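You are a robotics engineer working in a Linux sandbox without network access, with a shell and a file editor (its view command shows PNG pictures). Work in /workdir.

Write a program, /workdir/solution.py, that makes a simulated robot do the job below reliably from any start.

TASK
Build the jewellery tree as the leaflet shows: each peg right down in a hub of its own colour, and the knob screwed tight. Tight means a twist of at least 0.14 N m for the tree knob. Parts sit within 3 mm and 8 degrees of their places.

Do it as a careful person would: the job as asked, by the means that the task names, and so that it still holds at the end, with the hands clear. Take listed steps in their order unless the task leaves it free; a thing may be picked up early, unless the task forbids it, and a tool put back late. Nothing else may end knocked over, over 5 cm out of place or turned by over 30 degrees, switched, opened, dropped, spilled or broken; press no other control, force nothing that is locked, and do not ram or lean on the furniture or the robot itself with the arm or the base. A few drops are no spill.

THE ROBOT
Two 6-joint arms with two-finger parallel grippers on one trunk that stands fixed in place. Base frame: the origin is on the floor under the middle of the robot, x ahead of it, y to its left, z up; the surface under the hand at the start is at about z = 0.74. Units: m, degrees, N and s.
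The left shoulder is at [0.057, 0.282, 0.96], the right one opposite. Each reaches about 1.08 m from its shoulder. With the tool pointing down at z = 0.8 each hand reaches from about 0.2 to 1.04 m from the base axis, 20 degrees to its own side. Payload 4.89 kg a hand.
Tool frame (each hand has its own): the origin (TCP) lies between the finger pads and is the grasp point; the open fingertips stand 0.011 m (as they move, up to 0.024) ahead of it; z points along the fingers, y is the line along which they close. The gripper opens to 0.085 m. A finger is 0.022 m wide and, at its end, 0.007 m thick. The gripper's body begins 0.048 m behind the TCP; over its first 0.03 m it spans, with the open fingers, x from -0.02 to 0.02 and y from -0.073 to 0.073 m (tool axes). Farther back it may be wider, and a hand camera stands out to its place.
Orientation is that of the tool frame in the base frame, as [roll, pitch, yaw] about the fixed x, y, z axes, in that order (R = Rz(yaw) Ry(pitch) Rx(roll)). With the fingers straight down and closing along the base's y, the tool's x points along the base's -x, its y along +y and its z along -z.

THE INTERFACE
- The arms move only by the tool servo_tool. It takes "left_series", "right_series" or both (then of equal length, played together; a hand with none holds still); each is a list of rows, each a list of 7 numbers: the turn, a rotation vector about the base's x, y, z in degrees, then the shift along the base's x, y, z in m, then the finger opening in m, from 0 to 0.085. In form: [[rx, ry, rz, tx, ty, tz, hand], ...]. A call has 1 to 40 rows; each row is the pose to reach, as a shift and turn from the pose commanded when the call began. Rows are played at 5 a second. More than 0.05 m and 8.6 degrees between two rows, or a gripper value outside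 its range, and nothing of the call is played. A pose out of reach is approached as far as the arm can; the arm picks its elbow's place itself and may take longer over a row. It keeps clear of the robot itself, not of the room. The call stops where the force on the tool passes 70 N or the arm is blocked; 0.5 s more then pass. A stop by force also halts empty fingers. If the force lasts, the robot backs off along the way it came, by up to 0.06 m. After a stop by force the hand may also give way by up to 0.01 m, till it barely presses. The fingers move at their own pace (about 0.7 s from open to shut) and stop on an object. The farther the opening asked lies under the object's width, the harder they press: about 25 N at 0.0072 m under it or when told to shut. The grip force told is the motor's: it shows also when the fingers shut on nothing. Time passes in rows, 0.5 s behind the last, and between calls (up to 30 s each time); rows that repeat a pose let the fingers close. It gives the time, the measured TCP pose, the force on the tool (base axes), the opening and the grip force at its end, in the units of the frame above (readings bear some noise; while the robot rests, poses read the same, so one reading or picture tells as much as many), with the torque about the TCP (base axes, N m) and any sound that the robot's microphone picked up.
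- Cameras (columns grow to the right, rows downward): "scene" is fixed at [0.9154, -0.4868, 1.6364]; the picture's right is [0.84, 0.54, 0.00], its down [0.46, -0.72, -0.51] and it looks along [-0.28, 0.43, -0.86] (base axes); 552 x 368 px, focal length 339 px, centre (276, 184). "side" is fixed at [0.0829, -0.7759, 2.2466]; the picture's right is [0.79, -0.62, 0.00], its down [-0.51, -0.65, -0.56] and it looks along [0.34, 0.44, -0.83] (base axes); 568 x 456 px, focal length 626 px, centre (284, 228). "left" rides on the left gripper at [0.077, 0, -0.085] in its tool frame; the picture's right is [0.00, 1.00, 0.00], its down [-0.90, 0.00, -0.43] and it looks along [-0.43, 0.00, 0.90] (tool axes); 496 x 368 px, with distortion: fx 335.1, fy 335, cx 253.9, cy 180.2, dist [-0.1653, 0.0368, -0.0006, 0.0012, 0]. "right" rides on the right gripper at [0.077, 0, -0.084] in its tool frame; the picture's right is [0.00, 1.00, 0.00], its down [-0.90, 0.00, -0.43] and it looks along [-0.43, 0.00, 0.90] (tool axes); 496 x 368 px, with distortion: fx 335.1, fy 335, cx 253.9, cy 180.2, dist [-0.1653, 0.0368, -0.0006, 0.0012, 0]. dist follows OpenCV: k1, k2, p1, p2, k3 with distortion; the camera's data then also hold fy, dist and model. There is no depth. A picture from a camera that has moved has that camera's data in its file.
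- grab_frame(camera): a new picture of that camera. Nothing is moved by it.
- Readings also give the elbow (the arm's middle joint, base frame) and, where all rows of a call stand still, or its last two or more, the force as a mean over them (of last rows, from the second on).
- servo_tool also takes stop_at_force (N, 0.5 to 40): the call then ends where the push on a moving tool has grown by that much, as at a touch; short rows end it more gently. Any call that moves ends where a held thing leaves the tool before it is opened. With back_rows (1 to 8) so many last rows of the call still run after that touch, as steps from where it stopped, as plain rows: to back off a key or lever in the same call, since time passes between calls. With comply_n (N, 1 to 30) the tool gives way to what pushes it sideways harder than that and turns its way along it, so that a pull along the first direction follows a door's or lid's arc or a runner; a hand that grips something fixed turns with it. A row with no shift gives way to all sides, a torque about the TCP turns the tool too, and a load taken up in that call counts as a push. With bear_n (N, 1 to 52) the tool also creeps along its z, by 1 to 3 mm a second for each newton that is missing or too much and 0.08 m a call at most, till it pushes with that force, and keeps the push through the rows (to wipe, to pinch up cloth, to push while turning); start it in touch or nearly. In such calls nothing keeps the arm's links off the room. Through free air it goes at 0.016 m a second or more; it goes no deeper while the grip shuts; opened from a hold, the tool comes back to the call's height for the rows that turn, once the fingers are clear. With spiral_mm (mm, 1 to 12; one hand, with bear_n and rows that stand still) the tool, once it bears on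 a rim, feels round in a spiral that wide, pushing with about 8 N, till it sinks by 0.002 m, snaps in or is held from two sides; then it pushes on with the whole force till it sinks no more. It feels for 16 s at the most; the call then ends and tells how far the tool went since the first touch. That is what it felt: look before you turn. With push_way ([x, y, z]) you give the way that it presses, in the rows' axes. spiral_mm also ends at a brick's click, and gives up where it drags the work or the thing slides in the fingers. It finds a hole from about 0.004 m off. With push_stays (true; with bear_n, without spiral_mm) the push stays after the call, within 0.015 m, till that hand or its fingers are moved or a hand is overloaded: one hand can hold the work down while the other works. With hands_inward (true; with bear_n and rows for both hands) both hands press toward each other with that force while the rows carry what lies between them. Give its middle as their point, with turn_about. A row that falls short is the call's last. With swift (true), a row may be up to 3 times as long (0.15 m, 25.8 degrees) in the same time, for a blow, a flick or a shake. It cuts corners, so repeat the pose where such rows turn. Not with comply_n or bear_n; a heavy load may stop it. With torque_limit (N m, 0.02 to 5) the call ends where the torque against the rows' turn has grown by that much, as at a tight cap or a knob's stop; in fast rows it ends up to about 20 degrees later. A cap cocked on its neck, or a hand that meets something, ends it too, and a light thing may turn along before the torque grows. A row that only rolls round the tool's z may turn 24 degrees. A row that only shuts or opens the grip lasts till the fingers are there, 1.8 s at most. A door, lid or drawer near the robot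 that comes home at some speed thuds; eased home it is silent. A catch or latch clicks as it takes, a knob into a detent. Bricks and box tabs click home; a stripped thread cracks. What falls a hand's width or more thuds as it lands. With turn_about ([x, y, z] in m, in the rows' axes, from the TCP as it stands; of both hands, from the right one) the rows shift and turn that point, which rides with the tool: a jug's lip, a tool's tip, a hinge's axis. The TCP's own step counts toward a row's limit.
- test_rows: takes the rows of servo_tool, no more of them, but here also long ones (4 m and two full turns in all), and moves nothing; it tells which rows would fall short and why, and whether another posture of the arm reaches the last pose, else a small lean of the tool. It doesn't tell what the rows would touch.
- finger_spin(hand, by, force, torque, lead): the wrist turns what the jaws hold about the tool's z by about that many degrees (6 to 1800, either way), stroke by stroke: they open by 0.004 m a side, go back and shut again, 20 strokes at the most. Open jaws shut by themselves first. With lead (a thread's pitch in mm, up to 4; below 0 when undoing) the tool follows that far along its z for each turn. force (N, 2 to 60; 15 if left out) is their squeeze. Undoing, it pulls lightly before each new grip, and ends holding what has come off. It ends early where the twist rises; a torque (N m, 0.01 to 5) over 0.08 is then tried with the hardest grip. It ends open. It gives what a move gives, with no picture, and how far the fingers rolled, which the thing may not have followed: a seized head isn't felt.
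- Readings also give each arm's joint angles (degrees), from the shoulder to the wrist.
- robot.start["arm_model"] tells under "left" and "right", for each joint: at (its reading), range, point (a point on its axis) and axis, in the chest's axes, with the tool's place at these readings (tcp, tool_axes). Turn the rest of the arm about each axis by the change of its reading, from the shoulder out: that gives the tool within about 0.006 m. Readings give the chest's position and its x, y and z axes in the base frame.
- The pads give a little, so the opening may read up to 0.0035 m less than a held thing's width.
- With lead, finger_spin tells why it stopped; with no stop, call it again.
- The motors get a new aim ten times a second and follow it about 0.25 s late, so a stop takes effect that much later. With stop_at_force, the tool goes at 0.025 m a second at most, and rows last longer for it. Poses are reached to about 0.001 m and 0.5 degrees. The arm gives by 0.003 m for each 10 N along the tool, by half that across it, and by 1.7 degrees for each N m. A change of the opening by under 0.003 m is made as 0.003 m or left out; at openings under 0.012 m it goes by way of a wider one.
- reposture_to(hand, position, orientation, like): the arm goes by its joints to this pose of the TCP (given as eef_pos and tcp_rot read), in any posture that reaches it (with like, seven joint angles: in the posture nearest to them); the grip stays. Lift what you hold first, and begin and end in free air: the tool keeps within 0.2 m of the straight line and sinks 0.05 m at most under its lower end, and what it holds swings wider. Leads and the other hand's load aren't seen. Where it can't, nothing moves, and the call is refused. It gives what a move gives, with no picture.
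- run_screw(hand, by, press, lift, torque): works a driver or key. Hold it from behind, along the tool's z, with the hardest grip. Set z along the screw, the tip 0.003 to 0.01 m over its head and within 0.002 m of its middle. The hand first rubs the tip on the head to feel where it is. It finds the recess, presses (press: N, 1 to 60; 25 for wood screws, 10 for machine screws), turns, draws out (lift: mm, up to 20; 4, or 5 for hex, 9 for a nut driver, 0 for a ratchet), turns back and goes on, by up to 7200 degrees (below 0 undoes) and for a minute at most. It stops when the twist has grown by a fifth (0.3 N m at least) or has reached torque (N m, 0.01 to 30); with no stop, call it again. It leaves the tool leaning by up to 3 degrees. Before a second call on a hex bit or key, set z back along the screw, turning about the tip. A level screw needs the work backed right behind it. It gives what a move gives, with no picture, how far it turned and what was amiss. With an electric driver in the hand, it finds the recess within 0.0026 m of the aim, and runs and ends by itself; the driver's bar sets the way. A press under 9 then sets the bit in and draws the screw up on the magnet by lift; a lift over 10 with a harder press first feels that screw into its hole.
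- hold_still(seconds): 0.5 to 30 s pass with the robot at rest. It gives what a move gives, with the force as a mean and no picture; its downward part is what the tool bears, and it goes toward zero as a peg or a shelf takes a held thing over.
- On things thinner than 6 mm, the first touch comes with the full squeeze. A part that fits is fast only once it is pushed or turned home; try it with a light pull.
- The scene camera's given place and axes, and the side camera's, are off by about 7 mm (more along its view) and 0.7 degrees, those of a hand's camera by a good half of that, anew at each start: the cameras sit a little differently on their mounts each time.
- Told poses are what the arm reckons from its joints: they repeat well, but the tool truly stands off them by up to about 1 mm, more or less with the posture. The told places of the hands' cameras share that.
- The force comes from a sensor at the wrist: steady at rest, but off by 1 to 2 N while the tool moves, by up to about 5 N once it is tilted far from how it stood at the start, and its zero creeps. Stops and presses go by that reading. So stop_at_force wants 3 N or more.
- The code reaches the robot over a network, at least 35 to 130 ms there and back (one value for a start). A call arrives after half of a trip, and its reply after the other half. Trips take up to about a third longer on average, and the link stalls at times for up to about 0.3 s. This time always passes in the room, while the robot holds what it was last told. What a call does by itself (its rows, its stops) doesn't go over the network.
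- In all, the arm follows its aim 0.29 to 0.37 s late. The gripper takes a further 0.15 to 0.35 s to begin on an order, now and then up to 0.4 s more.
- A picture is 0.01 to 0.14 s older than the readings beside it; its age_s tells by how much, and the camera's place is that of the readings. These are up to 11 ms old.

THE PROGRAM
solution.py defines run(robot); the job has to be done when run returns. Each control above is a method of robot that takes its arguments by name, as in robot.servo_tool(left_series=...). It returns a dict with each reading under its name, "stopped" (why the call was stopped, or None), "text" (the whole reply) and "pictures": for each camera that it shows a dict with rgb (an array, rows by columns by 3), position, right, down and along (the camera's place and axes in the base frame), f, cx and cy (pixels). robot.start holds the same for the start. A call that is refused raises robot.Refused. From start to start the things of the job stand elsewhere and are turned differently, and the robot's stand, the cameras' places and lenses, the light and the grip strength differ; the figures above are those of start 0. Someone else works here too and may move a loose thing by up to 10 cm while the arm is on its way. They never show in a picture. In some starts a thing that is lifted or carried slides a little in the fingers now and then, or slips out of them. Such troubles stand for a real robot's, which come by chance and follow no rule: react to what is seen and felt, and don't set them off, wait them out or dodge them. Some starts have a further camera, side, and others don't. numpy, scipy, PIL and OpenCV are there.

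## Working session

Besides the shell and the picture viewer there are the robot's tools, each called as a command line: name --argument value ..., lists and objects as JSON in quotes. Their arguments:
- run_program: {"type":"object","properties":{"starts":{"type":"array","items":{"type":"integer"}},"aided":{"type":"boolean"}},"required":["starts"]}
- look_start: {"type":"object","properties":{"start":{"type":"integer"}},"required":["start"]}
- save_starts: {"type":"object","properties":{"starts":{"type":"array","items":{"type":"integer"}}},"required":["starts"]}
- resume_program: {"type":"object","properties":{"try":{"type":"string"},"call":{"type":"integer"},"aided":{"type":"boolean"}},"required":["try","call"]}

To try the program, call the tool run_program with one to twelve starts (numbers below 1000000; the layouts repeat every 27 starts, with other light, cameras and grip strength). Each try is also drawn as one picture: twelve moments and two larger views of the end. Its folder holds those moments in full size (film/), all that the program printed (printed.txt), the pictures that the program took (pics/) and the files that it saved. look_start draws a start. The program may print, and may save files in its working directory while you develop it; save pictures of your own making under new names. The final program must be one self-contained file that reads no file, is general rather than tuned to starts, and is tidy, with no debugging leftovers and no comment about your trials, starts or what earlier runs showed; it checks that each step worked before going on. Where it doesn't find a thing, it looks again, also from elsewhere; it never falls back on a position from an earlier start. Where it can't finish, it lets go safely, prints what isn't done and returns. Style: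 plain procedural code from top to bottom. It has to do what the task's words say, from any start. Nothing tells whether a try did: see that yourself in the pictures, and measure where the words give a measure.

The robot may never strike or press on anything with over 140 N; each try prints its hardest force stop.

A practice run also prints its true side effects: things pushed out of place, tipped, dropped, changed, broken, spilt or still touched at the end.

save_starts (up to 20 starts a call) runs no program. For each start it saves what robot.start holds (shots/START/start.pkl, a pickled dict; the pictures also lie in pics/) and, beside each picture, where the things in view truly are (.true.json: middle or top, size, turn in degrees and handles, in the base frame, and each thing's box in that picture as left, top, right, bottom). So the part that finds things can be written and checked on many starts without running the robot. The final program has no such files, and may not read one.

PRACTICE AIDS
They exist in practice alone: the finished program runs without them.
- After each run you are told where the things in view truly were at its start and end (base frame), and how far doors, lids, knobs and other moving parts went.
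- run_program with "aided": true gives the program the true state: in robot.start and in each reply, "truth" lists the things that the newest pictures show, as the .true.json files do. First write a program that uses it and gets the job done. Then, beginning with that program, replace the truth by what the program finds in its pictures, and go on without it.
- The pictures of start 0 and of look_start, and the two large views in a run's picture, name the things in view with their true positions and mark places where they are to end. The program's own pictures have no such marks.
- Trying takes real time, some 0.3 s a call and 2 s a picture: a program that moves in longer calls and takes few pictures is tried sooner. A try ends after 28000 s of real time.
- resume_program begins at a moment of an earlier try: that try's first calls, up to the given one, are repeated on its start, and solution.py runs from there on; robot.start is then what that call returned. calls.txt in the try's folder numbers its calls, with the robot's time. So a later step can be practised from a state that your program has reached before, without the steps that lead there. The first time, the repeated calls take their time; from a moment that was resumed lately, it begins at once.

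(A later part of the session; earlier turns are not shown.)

run_program --starts '[1,2,3,7,9]'

```text
start 1: the program ran to its end; ended at 77 s after 27 calls; force stops 0; side effects: none; picture: runs/021_start1/film.png
truly, at the start (base frame, m): marble tree foot middle [0.781, 0.088, 0.874], turned -105.0 degrees; ring dish middle [0.594, 0.19, 0.752], turned -90.0 degrees; brass spacer middle [0.568, 0.023, 0.758], turned 102.0 degrees; teal tree peg middle [0.611, 0.408, 0.759], turned -66.0 degrees; teal tree peg middle [0.628, 0.367, 0.759], turned -66.0 degrees; teal tree peg middle [0.644, 0.331, 0.759], turned -66.0 degrees; teal tree peg middle [0.662, 0.291, 0.759], turned -66.0 degrees; teal tree hub middle [0.757, -0.067, 0.757], turned -166.0 degrees; brass spacer middle [0.689, -0.316, 0.758], turned -151.0 degrees; pink tree peg middle [0.844, 0.377, 0.759], turned -109.0 degrees; pink tree peg middle [0.83, 0.337, 0.759], turned -109.0 degrees; pink tree peg middle [0.816, 0.295, 0.759], turned -109.0 degrees; pink tree peg middle [0.801, 0.256, 0.759], turned -109.0 degrees; pink tree hub middle [0.764, -0.2, 0.757], turned 36.0 degrees; brass spacer middle [0.711, -0.402, 0.758], turned 157.0 degrees; yellow tree peg middle [0.669, -0.098, 0.759], turned -99.0 degrees
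truly, at the end (base frame, m): marble tree foot middle [0.781, 0.088, 0.874], turned -105.0 degrees; ring dish middle [0.594, 0.19, 0.752], turned -90.0 degrees; brass spacer middle [0.568, 0.023, 0.758], turned 102.0 degrees; teal tree peg middle [0.611, 0.408, 0.759], turned -66.0 degrees; teal tree peg middle [0.628, 0.367, 0.759], turned -66.0 degrees; teal tree peg middle [0.644, 0.331, 0.759], turned -66.0 degrees; teal tree peg middle [0.662, 0.291, 0.759], turned -66.0 degrees; teal tree hub middle [0.757, -0.067, 0.757], turned -166.0 degrees; brass spacer middle [0.689, -0.316, 0.758], turned -151.0 degrees; pink tree peg middle [0.844, 0.377, 0.759], turned -109.0 degrees; pink tree peg middle [0.83, 0.337, 0.759], turned -109.0 degrees; pink tree peg middle [0.816, 0.295, 0.759], turned -109.0 degrees; pink tree peg middle [0.801, 0.256, 0.759], turned -109.0 degrees; pink tree hub middle [0.764, -0.2, 0.757], turned 36.0 degrees; brass spacer middle [0.711, -0.402, 0.758], turned 157.0 degrees; yellow tree peg middle [0.669, -0.098, 0.759], turned -99.0 degrees
25 0.79 0.90 0.97 0.87 0.90 0.89 0.94 0.95 0.94 0.94 0.91 0.00 0.91 0.91 0.90 0.89 0.00 0.91 0.90 0.90 0.87 0.00 0.94 0.90 0.84
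survey [0.7811 0.0882] 81.1
rod [0.7815 0.0889] 74.7

start 2: the program ran to its end; ended at 71 s after 26 calls; force stops 0; side effects: none; picture: runs/021_start2/film.png
truly, at the start (base frame, m): marble tree foot middle [0.598, -0.073, 0.874], turned -84.0 degrees; ring dish middle [0.583, 0.092, 0.752], turned -13.0 degrees; brass spacer middle [0.936, -0.197, 0.758], turned 170.0 degrees; teal tree peg middle [0.624, 0.324, 0.759], turned -87.0 degrees; teal tree peg middle [0.626, 0.28, 0.759], turned -87.0 degrees; teal tree peg middle [0.628, 0.24, 0.759], turned -87.0 degrees; teal tree peg middle [0.63, 0.196, 0.759], turned -87.0 degrees; teal tree hub middle [0.913, -0.107, 0.757], turned -105.0 degrees; brass spacer middle [0.773, -0.047, 0.758], turned -64.0 degrees; pink tree peg middle [0.756, 0.282, 0.759], turned -76.0 degrees; pink tree peg middle [0.767, 0.241, 0.759], turned -76.0 degrees; pink tree peg middle [0.778, 0.198, 0.759], turned -76.0 degrees; pink tree peg middle [0.788, 0.158, 0.759], turned -76.0 degrees; pink tree hub middle [0.691, -0.248, 0.757], turned -171.0 degrees; brass spacer middle [0.791, -0.28, 0.758], turned -135.0 degrees; yellow tree peg middle [0.588, -0.296, 0.759], turned -112.0 degrees
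truly, at the end (base frame, m): marble tree foot middle [0.598, -0.073, 0.874], turned -84.0 degrees; ring dish middle [0.583, 0.092, 0.752], turned -13.0 degrees; brass spacer middle [0.936, -0.197, 0.758], turned 170.0 degrees; teal tree peg middle [0.624, 0.324, 0.759], turned -87.0 degrees; teal tree peg middle [0.626, 0.28, 0.759], turned -87.0 degrees; teal tree peg middle [0.628, 0.24, 0.759], turned -87.0 degrees; teal tree peg middle [0.63, 0.196, 0.759], turned -87.0 degrees; teal tree hub middle [0.913, -0.107, 0.757], turned -105.0 degrees; brass spacer middle [0.773, -0.047, 0.758], turned -64.0 degrees; pink tree peg middle [0.756, 0.282, 0.759], turned -76.0 degrees; pink tree peg middle [0.767, 0.241, 0.759], turned -76.0 degrees; pink tree peg middle [0.778, 0.198, 0.759], turned -76.0 degrees; pink tree peg middle [0.788, 0.158, 0.759], turned -76.0 degrees; pink tree hub middle [0.691, -0.248, 0.757], turned -171.0 degrees; brass spacer middle [0.791, -0.28, 0.758], turned -135.0 degrees; yellow tree peg middle [0.588, -0.296, 0.759], turned -112.0 degrees
25 0.74 0.88 0.99 0.89 0.88 0.89 0.94 0.98 0.97 0.97 0.96 0.00 0.90 0.90 0.87 0.83 0.00 0.91 0.91 0.90 0.86 0.00 0.86 0.87 0.88
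survey [ 0.5967 -0.0736] 2.0
rod [ 0.597  -0.0726] 6.6

start 3: the program ran to its end; ended at 76 s after 27 calls; force stops 0; side effects: none; picture: runs/021_start3/film.png
truly, at the start (base frame, m): marble tree foot middle [0.795, 0.08, 0.874], turned -88.0 degrees; ring dish middle [0.624, -0.041, 0.752], turned 34.0 degrees; brass spacer middle [0.63, -0.263, 0.758], turned -86.0 degrees; teal tree peg middle [0.67, 0.291, 0.759], turned -105.0 degrees; teal tree peg middle [0.659, 0.248, 0.759], turned -105.0 degrees; teal tree peg middle [0.648, 0.21, 0.759], turned -105.0 degrees; teal tree peg middle [0.637, 0.167, 0.759], turned -105.0 degrees; teal tree hub middle [0.885, -0.181, 0.757], turned -152.0 degrees; brass spacer middle [0.818, -0.066, 0.758], turned -24.0 degrees; pink tree peg middle [0.884, 0.374, 0.759], turned -86.0 degrees; pink tree peg middle [0.887, 0.332, 0.759], turned -86.0 degrees; pink tree peg middle [0.89, 0.288, 0.759], turned -86.0 degrees; pink tree peg middle [0.893, 0.246, 0.759], turned -86.0 degrees; pink tree hub middle [0.748, -0.149, 0.757], turned -70.0 degrees; brass spacer middle [0.629, -0.14, 0.758], turned -6.0 degrees; yellow tree peg middle [0.711, -0.27, 0.759], turned -84.0 degrees
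truly, at the end (base frame, m): marble tree foot middle [0.795, 0.08, 0.874], turned -88.0 degrees; ring dish middle [0.624, -0.041, 0.752], turned 34.0 degrees; brass spacer middle [0.63, -0.263, 0.758], turned -86.0 degrees; teal tree peg middle [0.67, 0.291, 0.759], turned -105.0 degrees; teal tree peg middle [0.659, 0.248, 0.759], turned -105.0 degrees; teal tree peg middle [0.648, 0.21, 0.759], turned -105.0 degrees; teal tree peg middle [0.637, 0.167, 0.759], turned -105.0 degrees; teal tree hub middle [0.885, -0.181, 0.757], turned -152.0 degrees; brass spacer middle [0.818, -0.066, 0.758], turned -24.0 degrees; pink tree peg middle [0.884, 0.374, 0.759], turned -86.0 degrees; pink tree peg middle [0.887, 0.332, 0.759], turned -86.0 degrees; pink tree peg middle [0.89, 0.288, 0.759], turned -86.0 degrees; pink tree peg middle [0.893, 0.246, 0.759], turned -86.0 degrees; pink tree hub middle [0.748, -0.149, 0.757], turned -70.0 degrees; brass spacer middle [0.629, -0.14, 0.758], turned -6.0 degrees; yellow tree peg middle [0.711, -0.27, 0.759], turned -84.0 degrees
25 0.75 0.92 0.96 0.91 0.90 0.89 0.91 0.97 0.96 0.96 0.95 0.00 0.88 0.86 0.86 0.82 0.00 0.86 0.86 0.84 0.81 0.00 0.93 0.92 0.90
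survey [0.7956 0.0802] 2.4
rod [0.795  0.0802] 1.7

start 7: the program crashed; ended at 77 s after 27 calls; force stops 0; side effects: none; picture: runs/021_start7/film.png
truly, at the start (base frame, m): marble tree foot middle [0.787, 0.165, 0.874], turned 0.0 degrees; ring dish middle [0.952, -0.033, 0.752], turned 60.0 degrees; brass spacer middle [0.811, -0.016, 0.758], turned 163.0 degrees; teal tree peg middle [0.699, 0.43, 0.759], turned -71.0 degrees; teal tree peg middle [0.714, 0.388, 0.759], turned -71.0 degrees; teal tree peg middle [0.727, 0.351, 0.759], turned -71.0 degrees; teal tree peg middle [0.742, 0.309, 0.759], turned -71.0 degrees; teal tree hub middle [0.727, -0.044, 0.757], turned 156.0 degrees; brass spacer middle [0.663, -0.161, 0.758], turned 159.0 degrees; pink tree peg middle [0.897, 0.452, 0.759], turned -76.0 degrees; pink tree peg middle [0.907, 0.411, 0.759], turned -76.0 degrees; pink tree peg middle [0.918, 0.369, 0.759], turned -76.0 degrees; pink tree peg middle [0.928, 0.328, 0.759], turned -76.0 degrees; pink tree hub middle [0.892, -0.175, 0.757], turned 90.0 degrees; brass spacer middle [0.697, 0.021, 0.758], turned 110.0 degrees; yellow tree peg middle [0.64, -0.226, 0.759], turned -74.0 degrees
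truly, at the end (base frame, m): marble tree foot middle [0.692, 0.149, 0.874], turned 0.0 degrees; ring dish middle [0.952, -0.033, 0.752], turned 60.0 degrees; brass spacer middle [0.811, -0.016, 0.758], turned 163.0 degrees; teal tree peg middle [0.699, 0.43, 0.759], turned -71.0 degrees; teal tree peg middle [0.714, 0.388, 0.759], turned -71.0 degrees; teal tree peg middle [0.727, 0.351, 0.759], turned -71.0 degrees; teal tree peg middle [0.742, 0.309, 0.759], turned -71.0 degrees; teal tree hub middle [0.727, -0.044, 0.757], turned 156.0 degrees; brass spacer middle [0.663, -0.161, 0.758], turned 159.0 degrees; pink tree peg middle [0.897, 0.452, 0.759], turned -76.0 degrees; pink tree peg middle [0.907, 0.411, 0.759], turned -76.0 degrees; pink tree peg middle [0.918, 0.369, 0.759], turned -76.0 degrees; pink tree peg middle [0.928, 0.328, 0.759], turned -76.0 degrees; pink tree hub middle [0.892, -0.175, 0.757], turned 90.0 degrees; brass spacer middle [0.697, 0.021, 0.758], turned 110.0 degrees; yellow tree peg middle [0.64, -0.226, 0.759], turned -74.0 degrees
25 0.77 0.86 1.00 0.88 0.92 0.90 0.93 0.89 0.89 0.89 0.87 0.00 0.80 0.78 0.76 0.76 0.00 0.97 0.95 0.94 0.93 0.00 0.90 0.89 0.83
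survey [0.7866 0.1664] 3.2
Traceback (most recent call last):
  File "solution.py", line 1263, in run
    measure_rod(); print('rod',foot['pose'][:2,3].round(4),round(bearing(foot['pose'][:3,0])%90,1))
    ~~~~~~~~~~~^^
  File "solution.py", line 1025, in measure_rod
    raise Trouble('the foot is not where it was')
<run_path>.Trouble: the foot is not where it was

start 9: the program ran to its end; ended at 78 s after 27 calls; force stops 0; side effects: none; picture: runs/021_start9/film.png
truly, at the start (base frame, m): marble tree foot middle [0.79, 0.096, 0.874], turned -106.0 degrees; ring dish middle [0.626, 0.093, 0.752], turned -131.0 degrees; brass spacer middle [0.943, -0.067, 0.758], turned -78.0 degrees; teal tree peg middle [0.615, 0.411, 0.759], turned -90.0 degrees; teal tree peg middle [0.615, 0.367, 0.759], turned -90.0 degrees; teal tree peg middle [0.615, 0.327, 0.759], turned -90.0 degrees; teal tree peg middle [0.615, 0.283, 0.759], turned -90.0 degrees; teal tree hub middle [0.868, -0.042, 0.757], turned -52.0 degrees; brass spacer middle [0.703, -0.034, 0.758], turned -118.0 degrees; pink tree peg middle [0.79, 0.451, 0.759], turned -104.0 degrees; pink tree peg middle [0.78, 0.41, 0.759], turned -104.0 degrees; pink tree peg middle [0.769, 0.367, 0.759], turned -104.0 degrees; pink tree peg middle [0.759, 0.327, 0.759], turned -104.0 degrees; pink tree hub middle [0.731, -0.183, 0.757], turned -77.0 degrees; brass spacer middle [0.838, 0.221, 0.758], turned 155.0 degrees; yellow tree peg middle [0.624, -0.072, 0.759], turned -94.0 degrees
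truly, at the end (base frame, m): marble tree foot middle [0.79, 0.096, 0.874], turned -106.0 degrees; ring dish middle [0.626, 0.093, 0.752], turned -131.0 degrees; brass spacer middle [0.943, -0.067, 0.758], turned -78.0 degrees; teal tree peg middle [0.615, 0.411, 0.759], turned -90.0 degrees; teal tree peg middle [0.615, 0.367, 0.759], turned -90.0 degrees; teal tree peg middle [0.615, 0.327, 0.759], turned -90.0 degrees; teal tree peg middle [0.615, 0.283, 0.759], turned -90.0 degrees; teal tree hub middle [0.868, -0.042, 0.757], turned -52.0 degrees; brass spacer middle [0.703, -0.034, 0.758], turned -118.0 degrees; pink tree peg middle [0.79, 0.451, 0.759], turned -104.0 degrees; pink tree peg middle [0.78, 0.41, 0.759], turned -104.0 degrees; pink tree peg middle [0.769, 0.367, 0.759], turned -104.0 degrees; pink tree peg middle [0.759, 0.327, 0.759], turned -104.0 degrees; pink tree hub middle [0.731, -0.183, 0.757], turned -77.0 degrees; brass spacer middle [0.838, 0.221, 0.758], turned 155.0 degrees; yellow tree peg middle [0.624, -0.072, 0.759], turned -94.0 degrees
25 0.85 0.88 0.97 0.89 0.91 0.89 0.91 0.93 0.91 0.91 0.88 0.00 0.89 0.87 0.86 0.82 0.00 0.90 0.90 0.89 0.87 0.00 0.89 0.86 0.80
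survey [0.7902 0.0973] 76.3
rod [0.7896 0.097 ] 74.4
```

View /workdir/runs/021_start7/film.png

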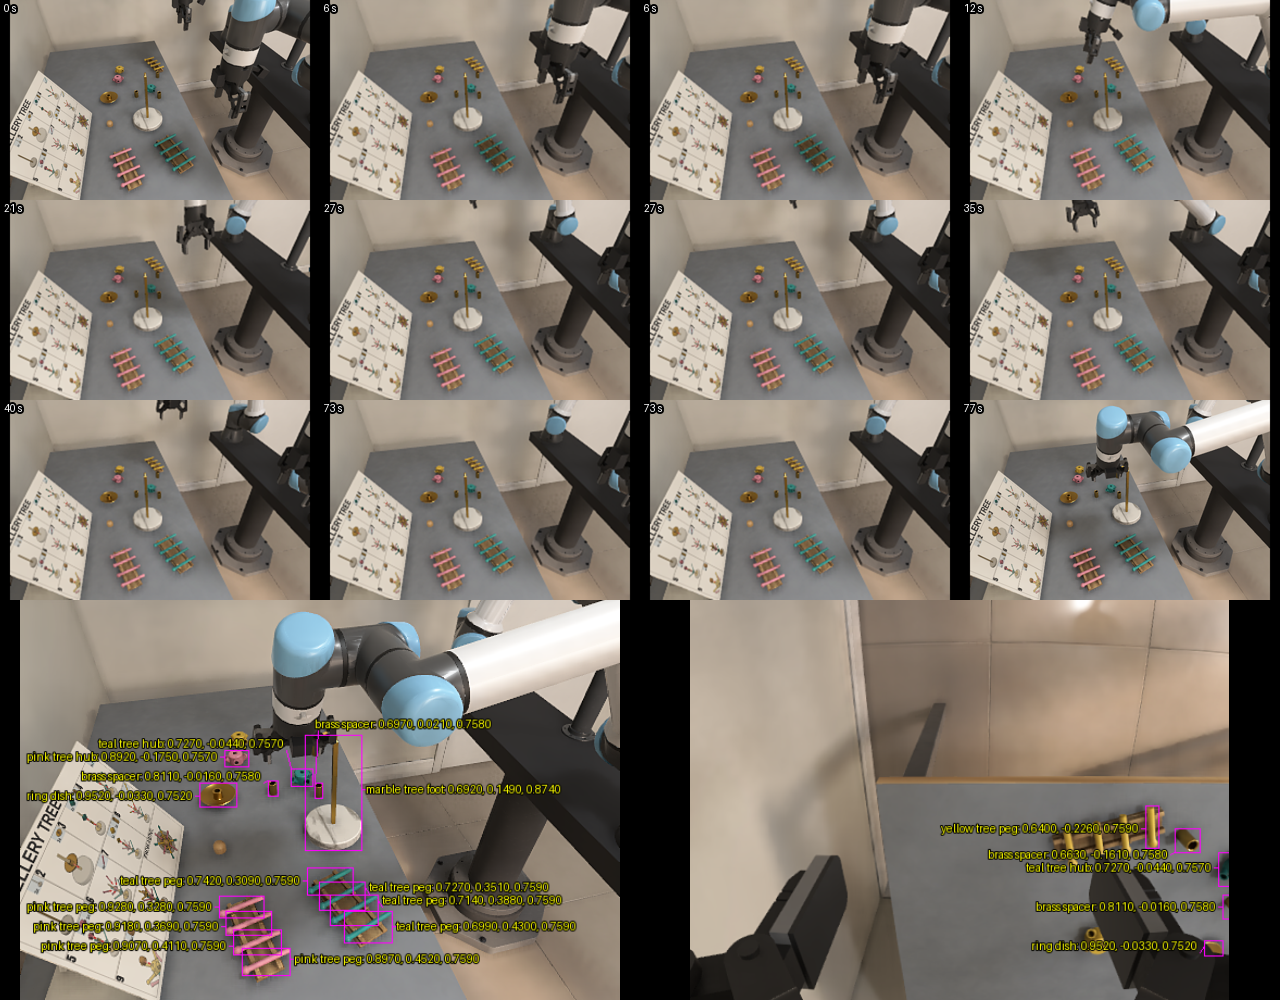

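```bash
cd /workdir; ls runs/021_start7 runs/021_start7/pics | head -60; cat runs/021_start7/calls.txt | cut -c1-150; cat dev/e11.py; cat dev/draw.py; cat tmp/t6.py
```

```text
runs/021_start7:
calls.txt
film
film.png
pics
printed.txt
solution.py
things.pkl

runs/021_start7/pics:
000_left.json
000_left.png
000_right.json
000_right.png
000_scene.json
000_scene.png
000_side.json
000_side.png
006_left.json
006_left.png
008_left.json
008_left.png
011_left.json
011_left.png
013_left.json
013_left.png
016_left.json
016_left.png
020_right.json
020_right.png
022_right.json
022_right.png
024_right.json
024_right.png
027_right.json
027_right.png
030_right.json
030_right.png
034_left.json
034_left.png
1 1.1 s servo_tool
2 2.2 s servo_tool
3 5.6 s servo_tool
4 7.3 s servo_tool
5 7.4 s grab_frame
6 9.7 s servo_tool
7 9.8 s grab_frame
8 11.9 s servo_tool
9 12.0 s grab_frame
10 15.3 s servo_tool
11 15.4 s grab_frame
12 20.8 s servo_tool
13 20.8 s grab_frame
14 24.2 s servo_tool
15 26.5 s servo_tool
16 26.6 s grab_frame
17 28.9 s servo_tool
18 29.0 s grab_frame
19 31.1 s servo_tool
20 31.2 s grab_frame
21 34.6 s servo_tool
22 34.6 s grab_frame
23 40.0 s servo_tool
24 40.1 s grab_frame
25 73.4 s servo_tool
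26 77.1 s servo_tool
27 77.2 s grab_frame
def stack(robot):
    init(robot)
    h='right'; N=('foot',)
    rod=np.array([0.7114,0.0173,1.008]); seat=0.893
    for name,xy,w,w2,gap,zc,H in (('pink',(0.8537,-0.3352),49.5,47.4,0.04,0.014,0.034),('sp',(0.597,-0.155),0,10,0.021,0.010,0.036),('yel',(0.7273,-0.4342),13.1,2.4,0.04,0.014,0.034)):
        for attempt in range(3):
            c=np.array([0.011,0,0.0215 if gap>0.03 else 0.0235])
            R=down(w,45); g=np.array([*xy,0.741+zc])-R@c
            move(h,[*g[:2],1.06],R,g=gap+0.02); move(h,g+0.02*Zu); move(h,g,step=0.007,hold=1)
            move(h,g=0.0,hold=4); rep(name+' grip')
            R=down(w2,45); g2=rod+zc*Zu-R@c
            ok=not move(h,g+0.29*Zu)['stopped'] and not move(h,g2+0.025*Zu,R)['stopped']
            if ok: break
            rep('lost',names=('pink tree hub',))
            move(h,[0.7,-0.3,1.1],down(0),g=0.085)
            t=snap(h,'x')['truth']; t=t['things'] if isinstance(t,dict) else t
            t=[x for x in t if x['name']=='pink tree hub'][0]; print(t)
            xy=(t['centre'][0]-0.0003,t['centre'][1]+0.0008); w=(t['yaw']+45)%90
        g=g2
        move(h,g+0.004*Zu,hold=2)
        F0=np.array(S['r']['right_mean force']); off=np.zeros(3)
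        for d in (0.012,0.015,0.017,0.019,0.022,0.03,0.06,0.1,0.14,0.18,0.22):
            if d>1.008-seat-0.004: break
            move(h,g+off-d*Zu,step=0.006,hold=3); F=np.array(S['r']['right_mean force'])-F0
            off[:2]+=F[:2]/5000
            if F[2]>18: print('stuck',d,F); return
        move(h,g+off-(1.008-seat-0.004)*Zu,step=0.008,hold=1)
        move(h,g+off-(1.008-seat+0.004)*Zu,step=0.001,hold=1,stop_at_force=6); seat=S['r']['right_eef_pos'][2]-(g[2]-1.008); print('seat',seat,off); seat+=H
        move(h,g=gap+0.02,hold=3)
        move(h,S[h]['p']-0.06*hd(w2)+0.02*Zu,hold=1); snap(h,name+'2')
        move(h,[*S[h]['p'][:2],1.07]); rep('done',names=N)
def pegs(robot):
    h='right'; N=('foot',)
    tips=[np.array([0.5729,-0.2465,0.759]),np.array([0.5729-0.0094,-0.2465-0.041,0.759])]; az0=-13.5
    for tip,az,hz,roll in ((tips[0],-132.4,0.962,0),(tips[1],137.6-270+45,0.892,-25)):
        move(h,[0.55,-0.2,1.07]); 
        move(h,[0.6,-0.25,1.0],down(80,0),g=0.03)
        R=down(az0+180,42); p=tip+0.036*hd(az0)-0.008*Zu-R@[0.011,0,0.024]
        move(h,p+0.08*Zu,R); move(h,p+0.02*Zu,hold=2)
        move(h,p,step=0.004,hold=2,stop_at_force=5); rep('at',names=N)
        move(h,g=0.0,hold=4); rep('grip',names=N); snap(h,'b1')
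        G=np.linalg.inv(fr(R,p))@pegframe(tip,az0,0)
        move(h,p+0.3*Zu); rep('up',names=N)
        hub=np.array([0.7116,0.0168,hz+0.0006])
        mouth=hub+0.0283*hd(az)+0.0212*Zu
        def at(d):
            T=pegframe(mouth,az,40,roll); T[:3,3]-=d*T[:3,2]; T=T@np.linalg.inv(G); return T[:3,3],T[:3,:3]
        p,R=at(-0.06); print(p,R)
        move(h,p,R)
        move(h,*at(-0.003),hold=3); rep('before',names=N); snap(h,'b2%g'%hz)
        F0=np.array(S['r']['right_mean force']); A=pegframe(mouth,az,40,0)[:3,:3]
        p,R=look_at('left',mouth,0.22,-42,35,0.15); print(p)
        move('left',p+[0,0,0.1],R); move('left',p,R,hold=2); snap('left','b3%g'%hz)
        for d in np.arange(0,0.036,0.002):
            move(h,*at(d),step=0.001,hold=3); F=(np.array(S['r']['right_mean force'])-F0)@A
            t=S['r']['truth']; t=t['things'] if isinstance(t,dict) else t
            print('in %.3f'%d,F.round(1),((meas(S['r'],h)[0]-at(0)[0])@A*1000).round(1),[(x['centre'],x['yaw'],x['tilt']) for x in t if 'foot' in x['name']])
            if np.linalg.norm(F)>34: break
        snap('left','b4%g'%hz); snap(h,'b5%g'%hz)
        move(h,*at(d-0.008),step=0.002,hold=2); rep('back',names=N)
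        move(h,g=0.03,hold=3); rep('open',names=N); snap('left','b6%g'%hz)
        move(h,S[h]['p']-0.05*S[h]['R'][:,2]+0.02*Zu)
        move('left',S['left']['p']+[0,0.1,0.1])

def knob(robot):
    h='right'; N=('foot',)
    move('left',[0.55,0.4,1.1],down(0))
    move(h,[0.7,-0.15,1.1],down(0),g=0.05); move(h,[0.85,-0.1,1.05],down(30))
    k=np.array([0.8365,0.0715,0.766])
    move(h,[0.86,0.05,1.0],down(30)); move(h,k+0.06*Zu,down(30),hold=2); snap(h,'k0'); move(h,k,step=0.008,hold=1); move(h,g=0.0,hold=4); rep('knob grip'); snap(h,'k1')
    move(h,k+0.06*Zu); move(h,[0.85,0.07,1.06]); 
    g=np.array([0.7116,0.0168,1.008+0.026])
    move(h,g+0.03*Zu,down(0)); move(h,g+0.004*Zu,hold=2); snap(h,'k2')
    p,R=look_at('left',g-0.026*Zu,0.2,-80,55,0.15); move('left',p+0.05*Zu,R); move('left',p,R,hold=2); snap('left','k3')
    move(h,g-0.015*Zu,step=0.001,hold=1,stop_at_force=4); rep('touch',names=N); snap('left','k4')
    for i in range(5):
        r=robot.finger_spin(hand=h,by=1800,force=15,torque=0.2,lead=1.25); S['r']=r; S[h]['p'],S[h]['R']=meas(r,h); rep('spin',names=N); print({k:v for k,v in r.items() if not k.startswith(('left','right','chest','truth','text'))}); snap('left','k5%d'%i)
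def run(robot):
    stack(robot); pegs(robot); knob(robot)
def draw(view,ts,scale=2,col=(0,0,255),label=True):
    im=cv2.resize(bgr(view),None,fx=scale,fy=scale,interpolation=cv2.INTER_CUBIC)
    for t in ts:
        l=outline(view,t)
        if l is None: continue
        for p,o in zip(l['uv'],l['outer']):
            q=(p+0.5)*scale-0.5
            cv2.circle(im,(int(round(q[0]*8)),int(round(q[1]*8))),int(5 if scale<3 else 8),col if o else (255,0,0),-1,cv2.LINE_AA,3)
        if label:
            c=l['uv'].mean(0)*scale
            cv2.putText(im,t['kind'].split()[-1][:3]+' %.2f'%t.get('score',0),(int(c[0])+10,int(c[1])),0,0.4,(255,255,255),1)
    return im
exec(open('dev/load.py').read())
DEBUG=True
cal=pickle.load(open('tmp/cal.pkl','rb'))
for s in ([int(a) for a in sys.argv[1:]] or STARTS):
    views=load_survey(s)
    for h,e in zip(HANDS,cal[s][0]): arms[h]['mount error']=e
    for v,e in zip(views,cal[s][1]): v['error']=e
    t0=time.time()
    things.append(leaflet_guess(views)); things.append(cal[s][2][0])
    for kind in list(KIT)[1:]:
        find(views,kind)
        if "peg" in kind: add_rack(kind.split()[0])
    print(s,'%.1fs'%(time.time()-t0),{k:missing(k) for k in KIT if missing(k)},' '.join('%s %.2f'%(t['kind'][:2]+t['kind'].split()[-1][0],t.get('score',0)) for t in things[2:]))
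    tr=truth(s); bad=[]
    for x in tr:
        kind={'brass spacer':'spacer','ring dish':'dish','marble tree foot':'foot'}.get(x['name'],x['name'].replace(' tree',''))
        d=[(norm(middle(t)-x['centre']),t) for t in things if t['kind']==kind]
        if not d: continue
        e,t=min(d,key=lambda q:q[0])
        if e>0.003 or ('peg' in kind and t['pose'][0,2]<0.5) or ('peg' not in kind and t['pose'][2,2]<0.9): bad.append((kind,round(e*1e3,1),(middle(t)-x['centre']).round(4),t['pose'][:3,2].round(1)))
    if bad: print('    BAD',bad)
```

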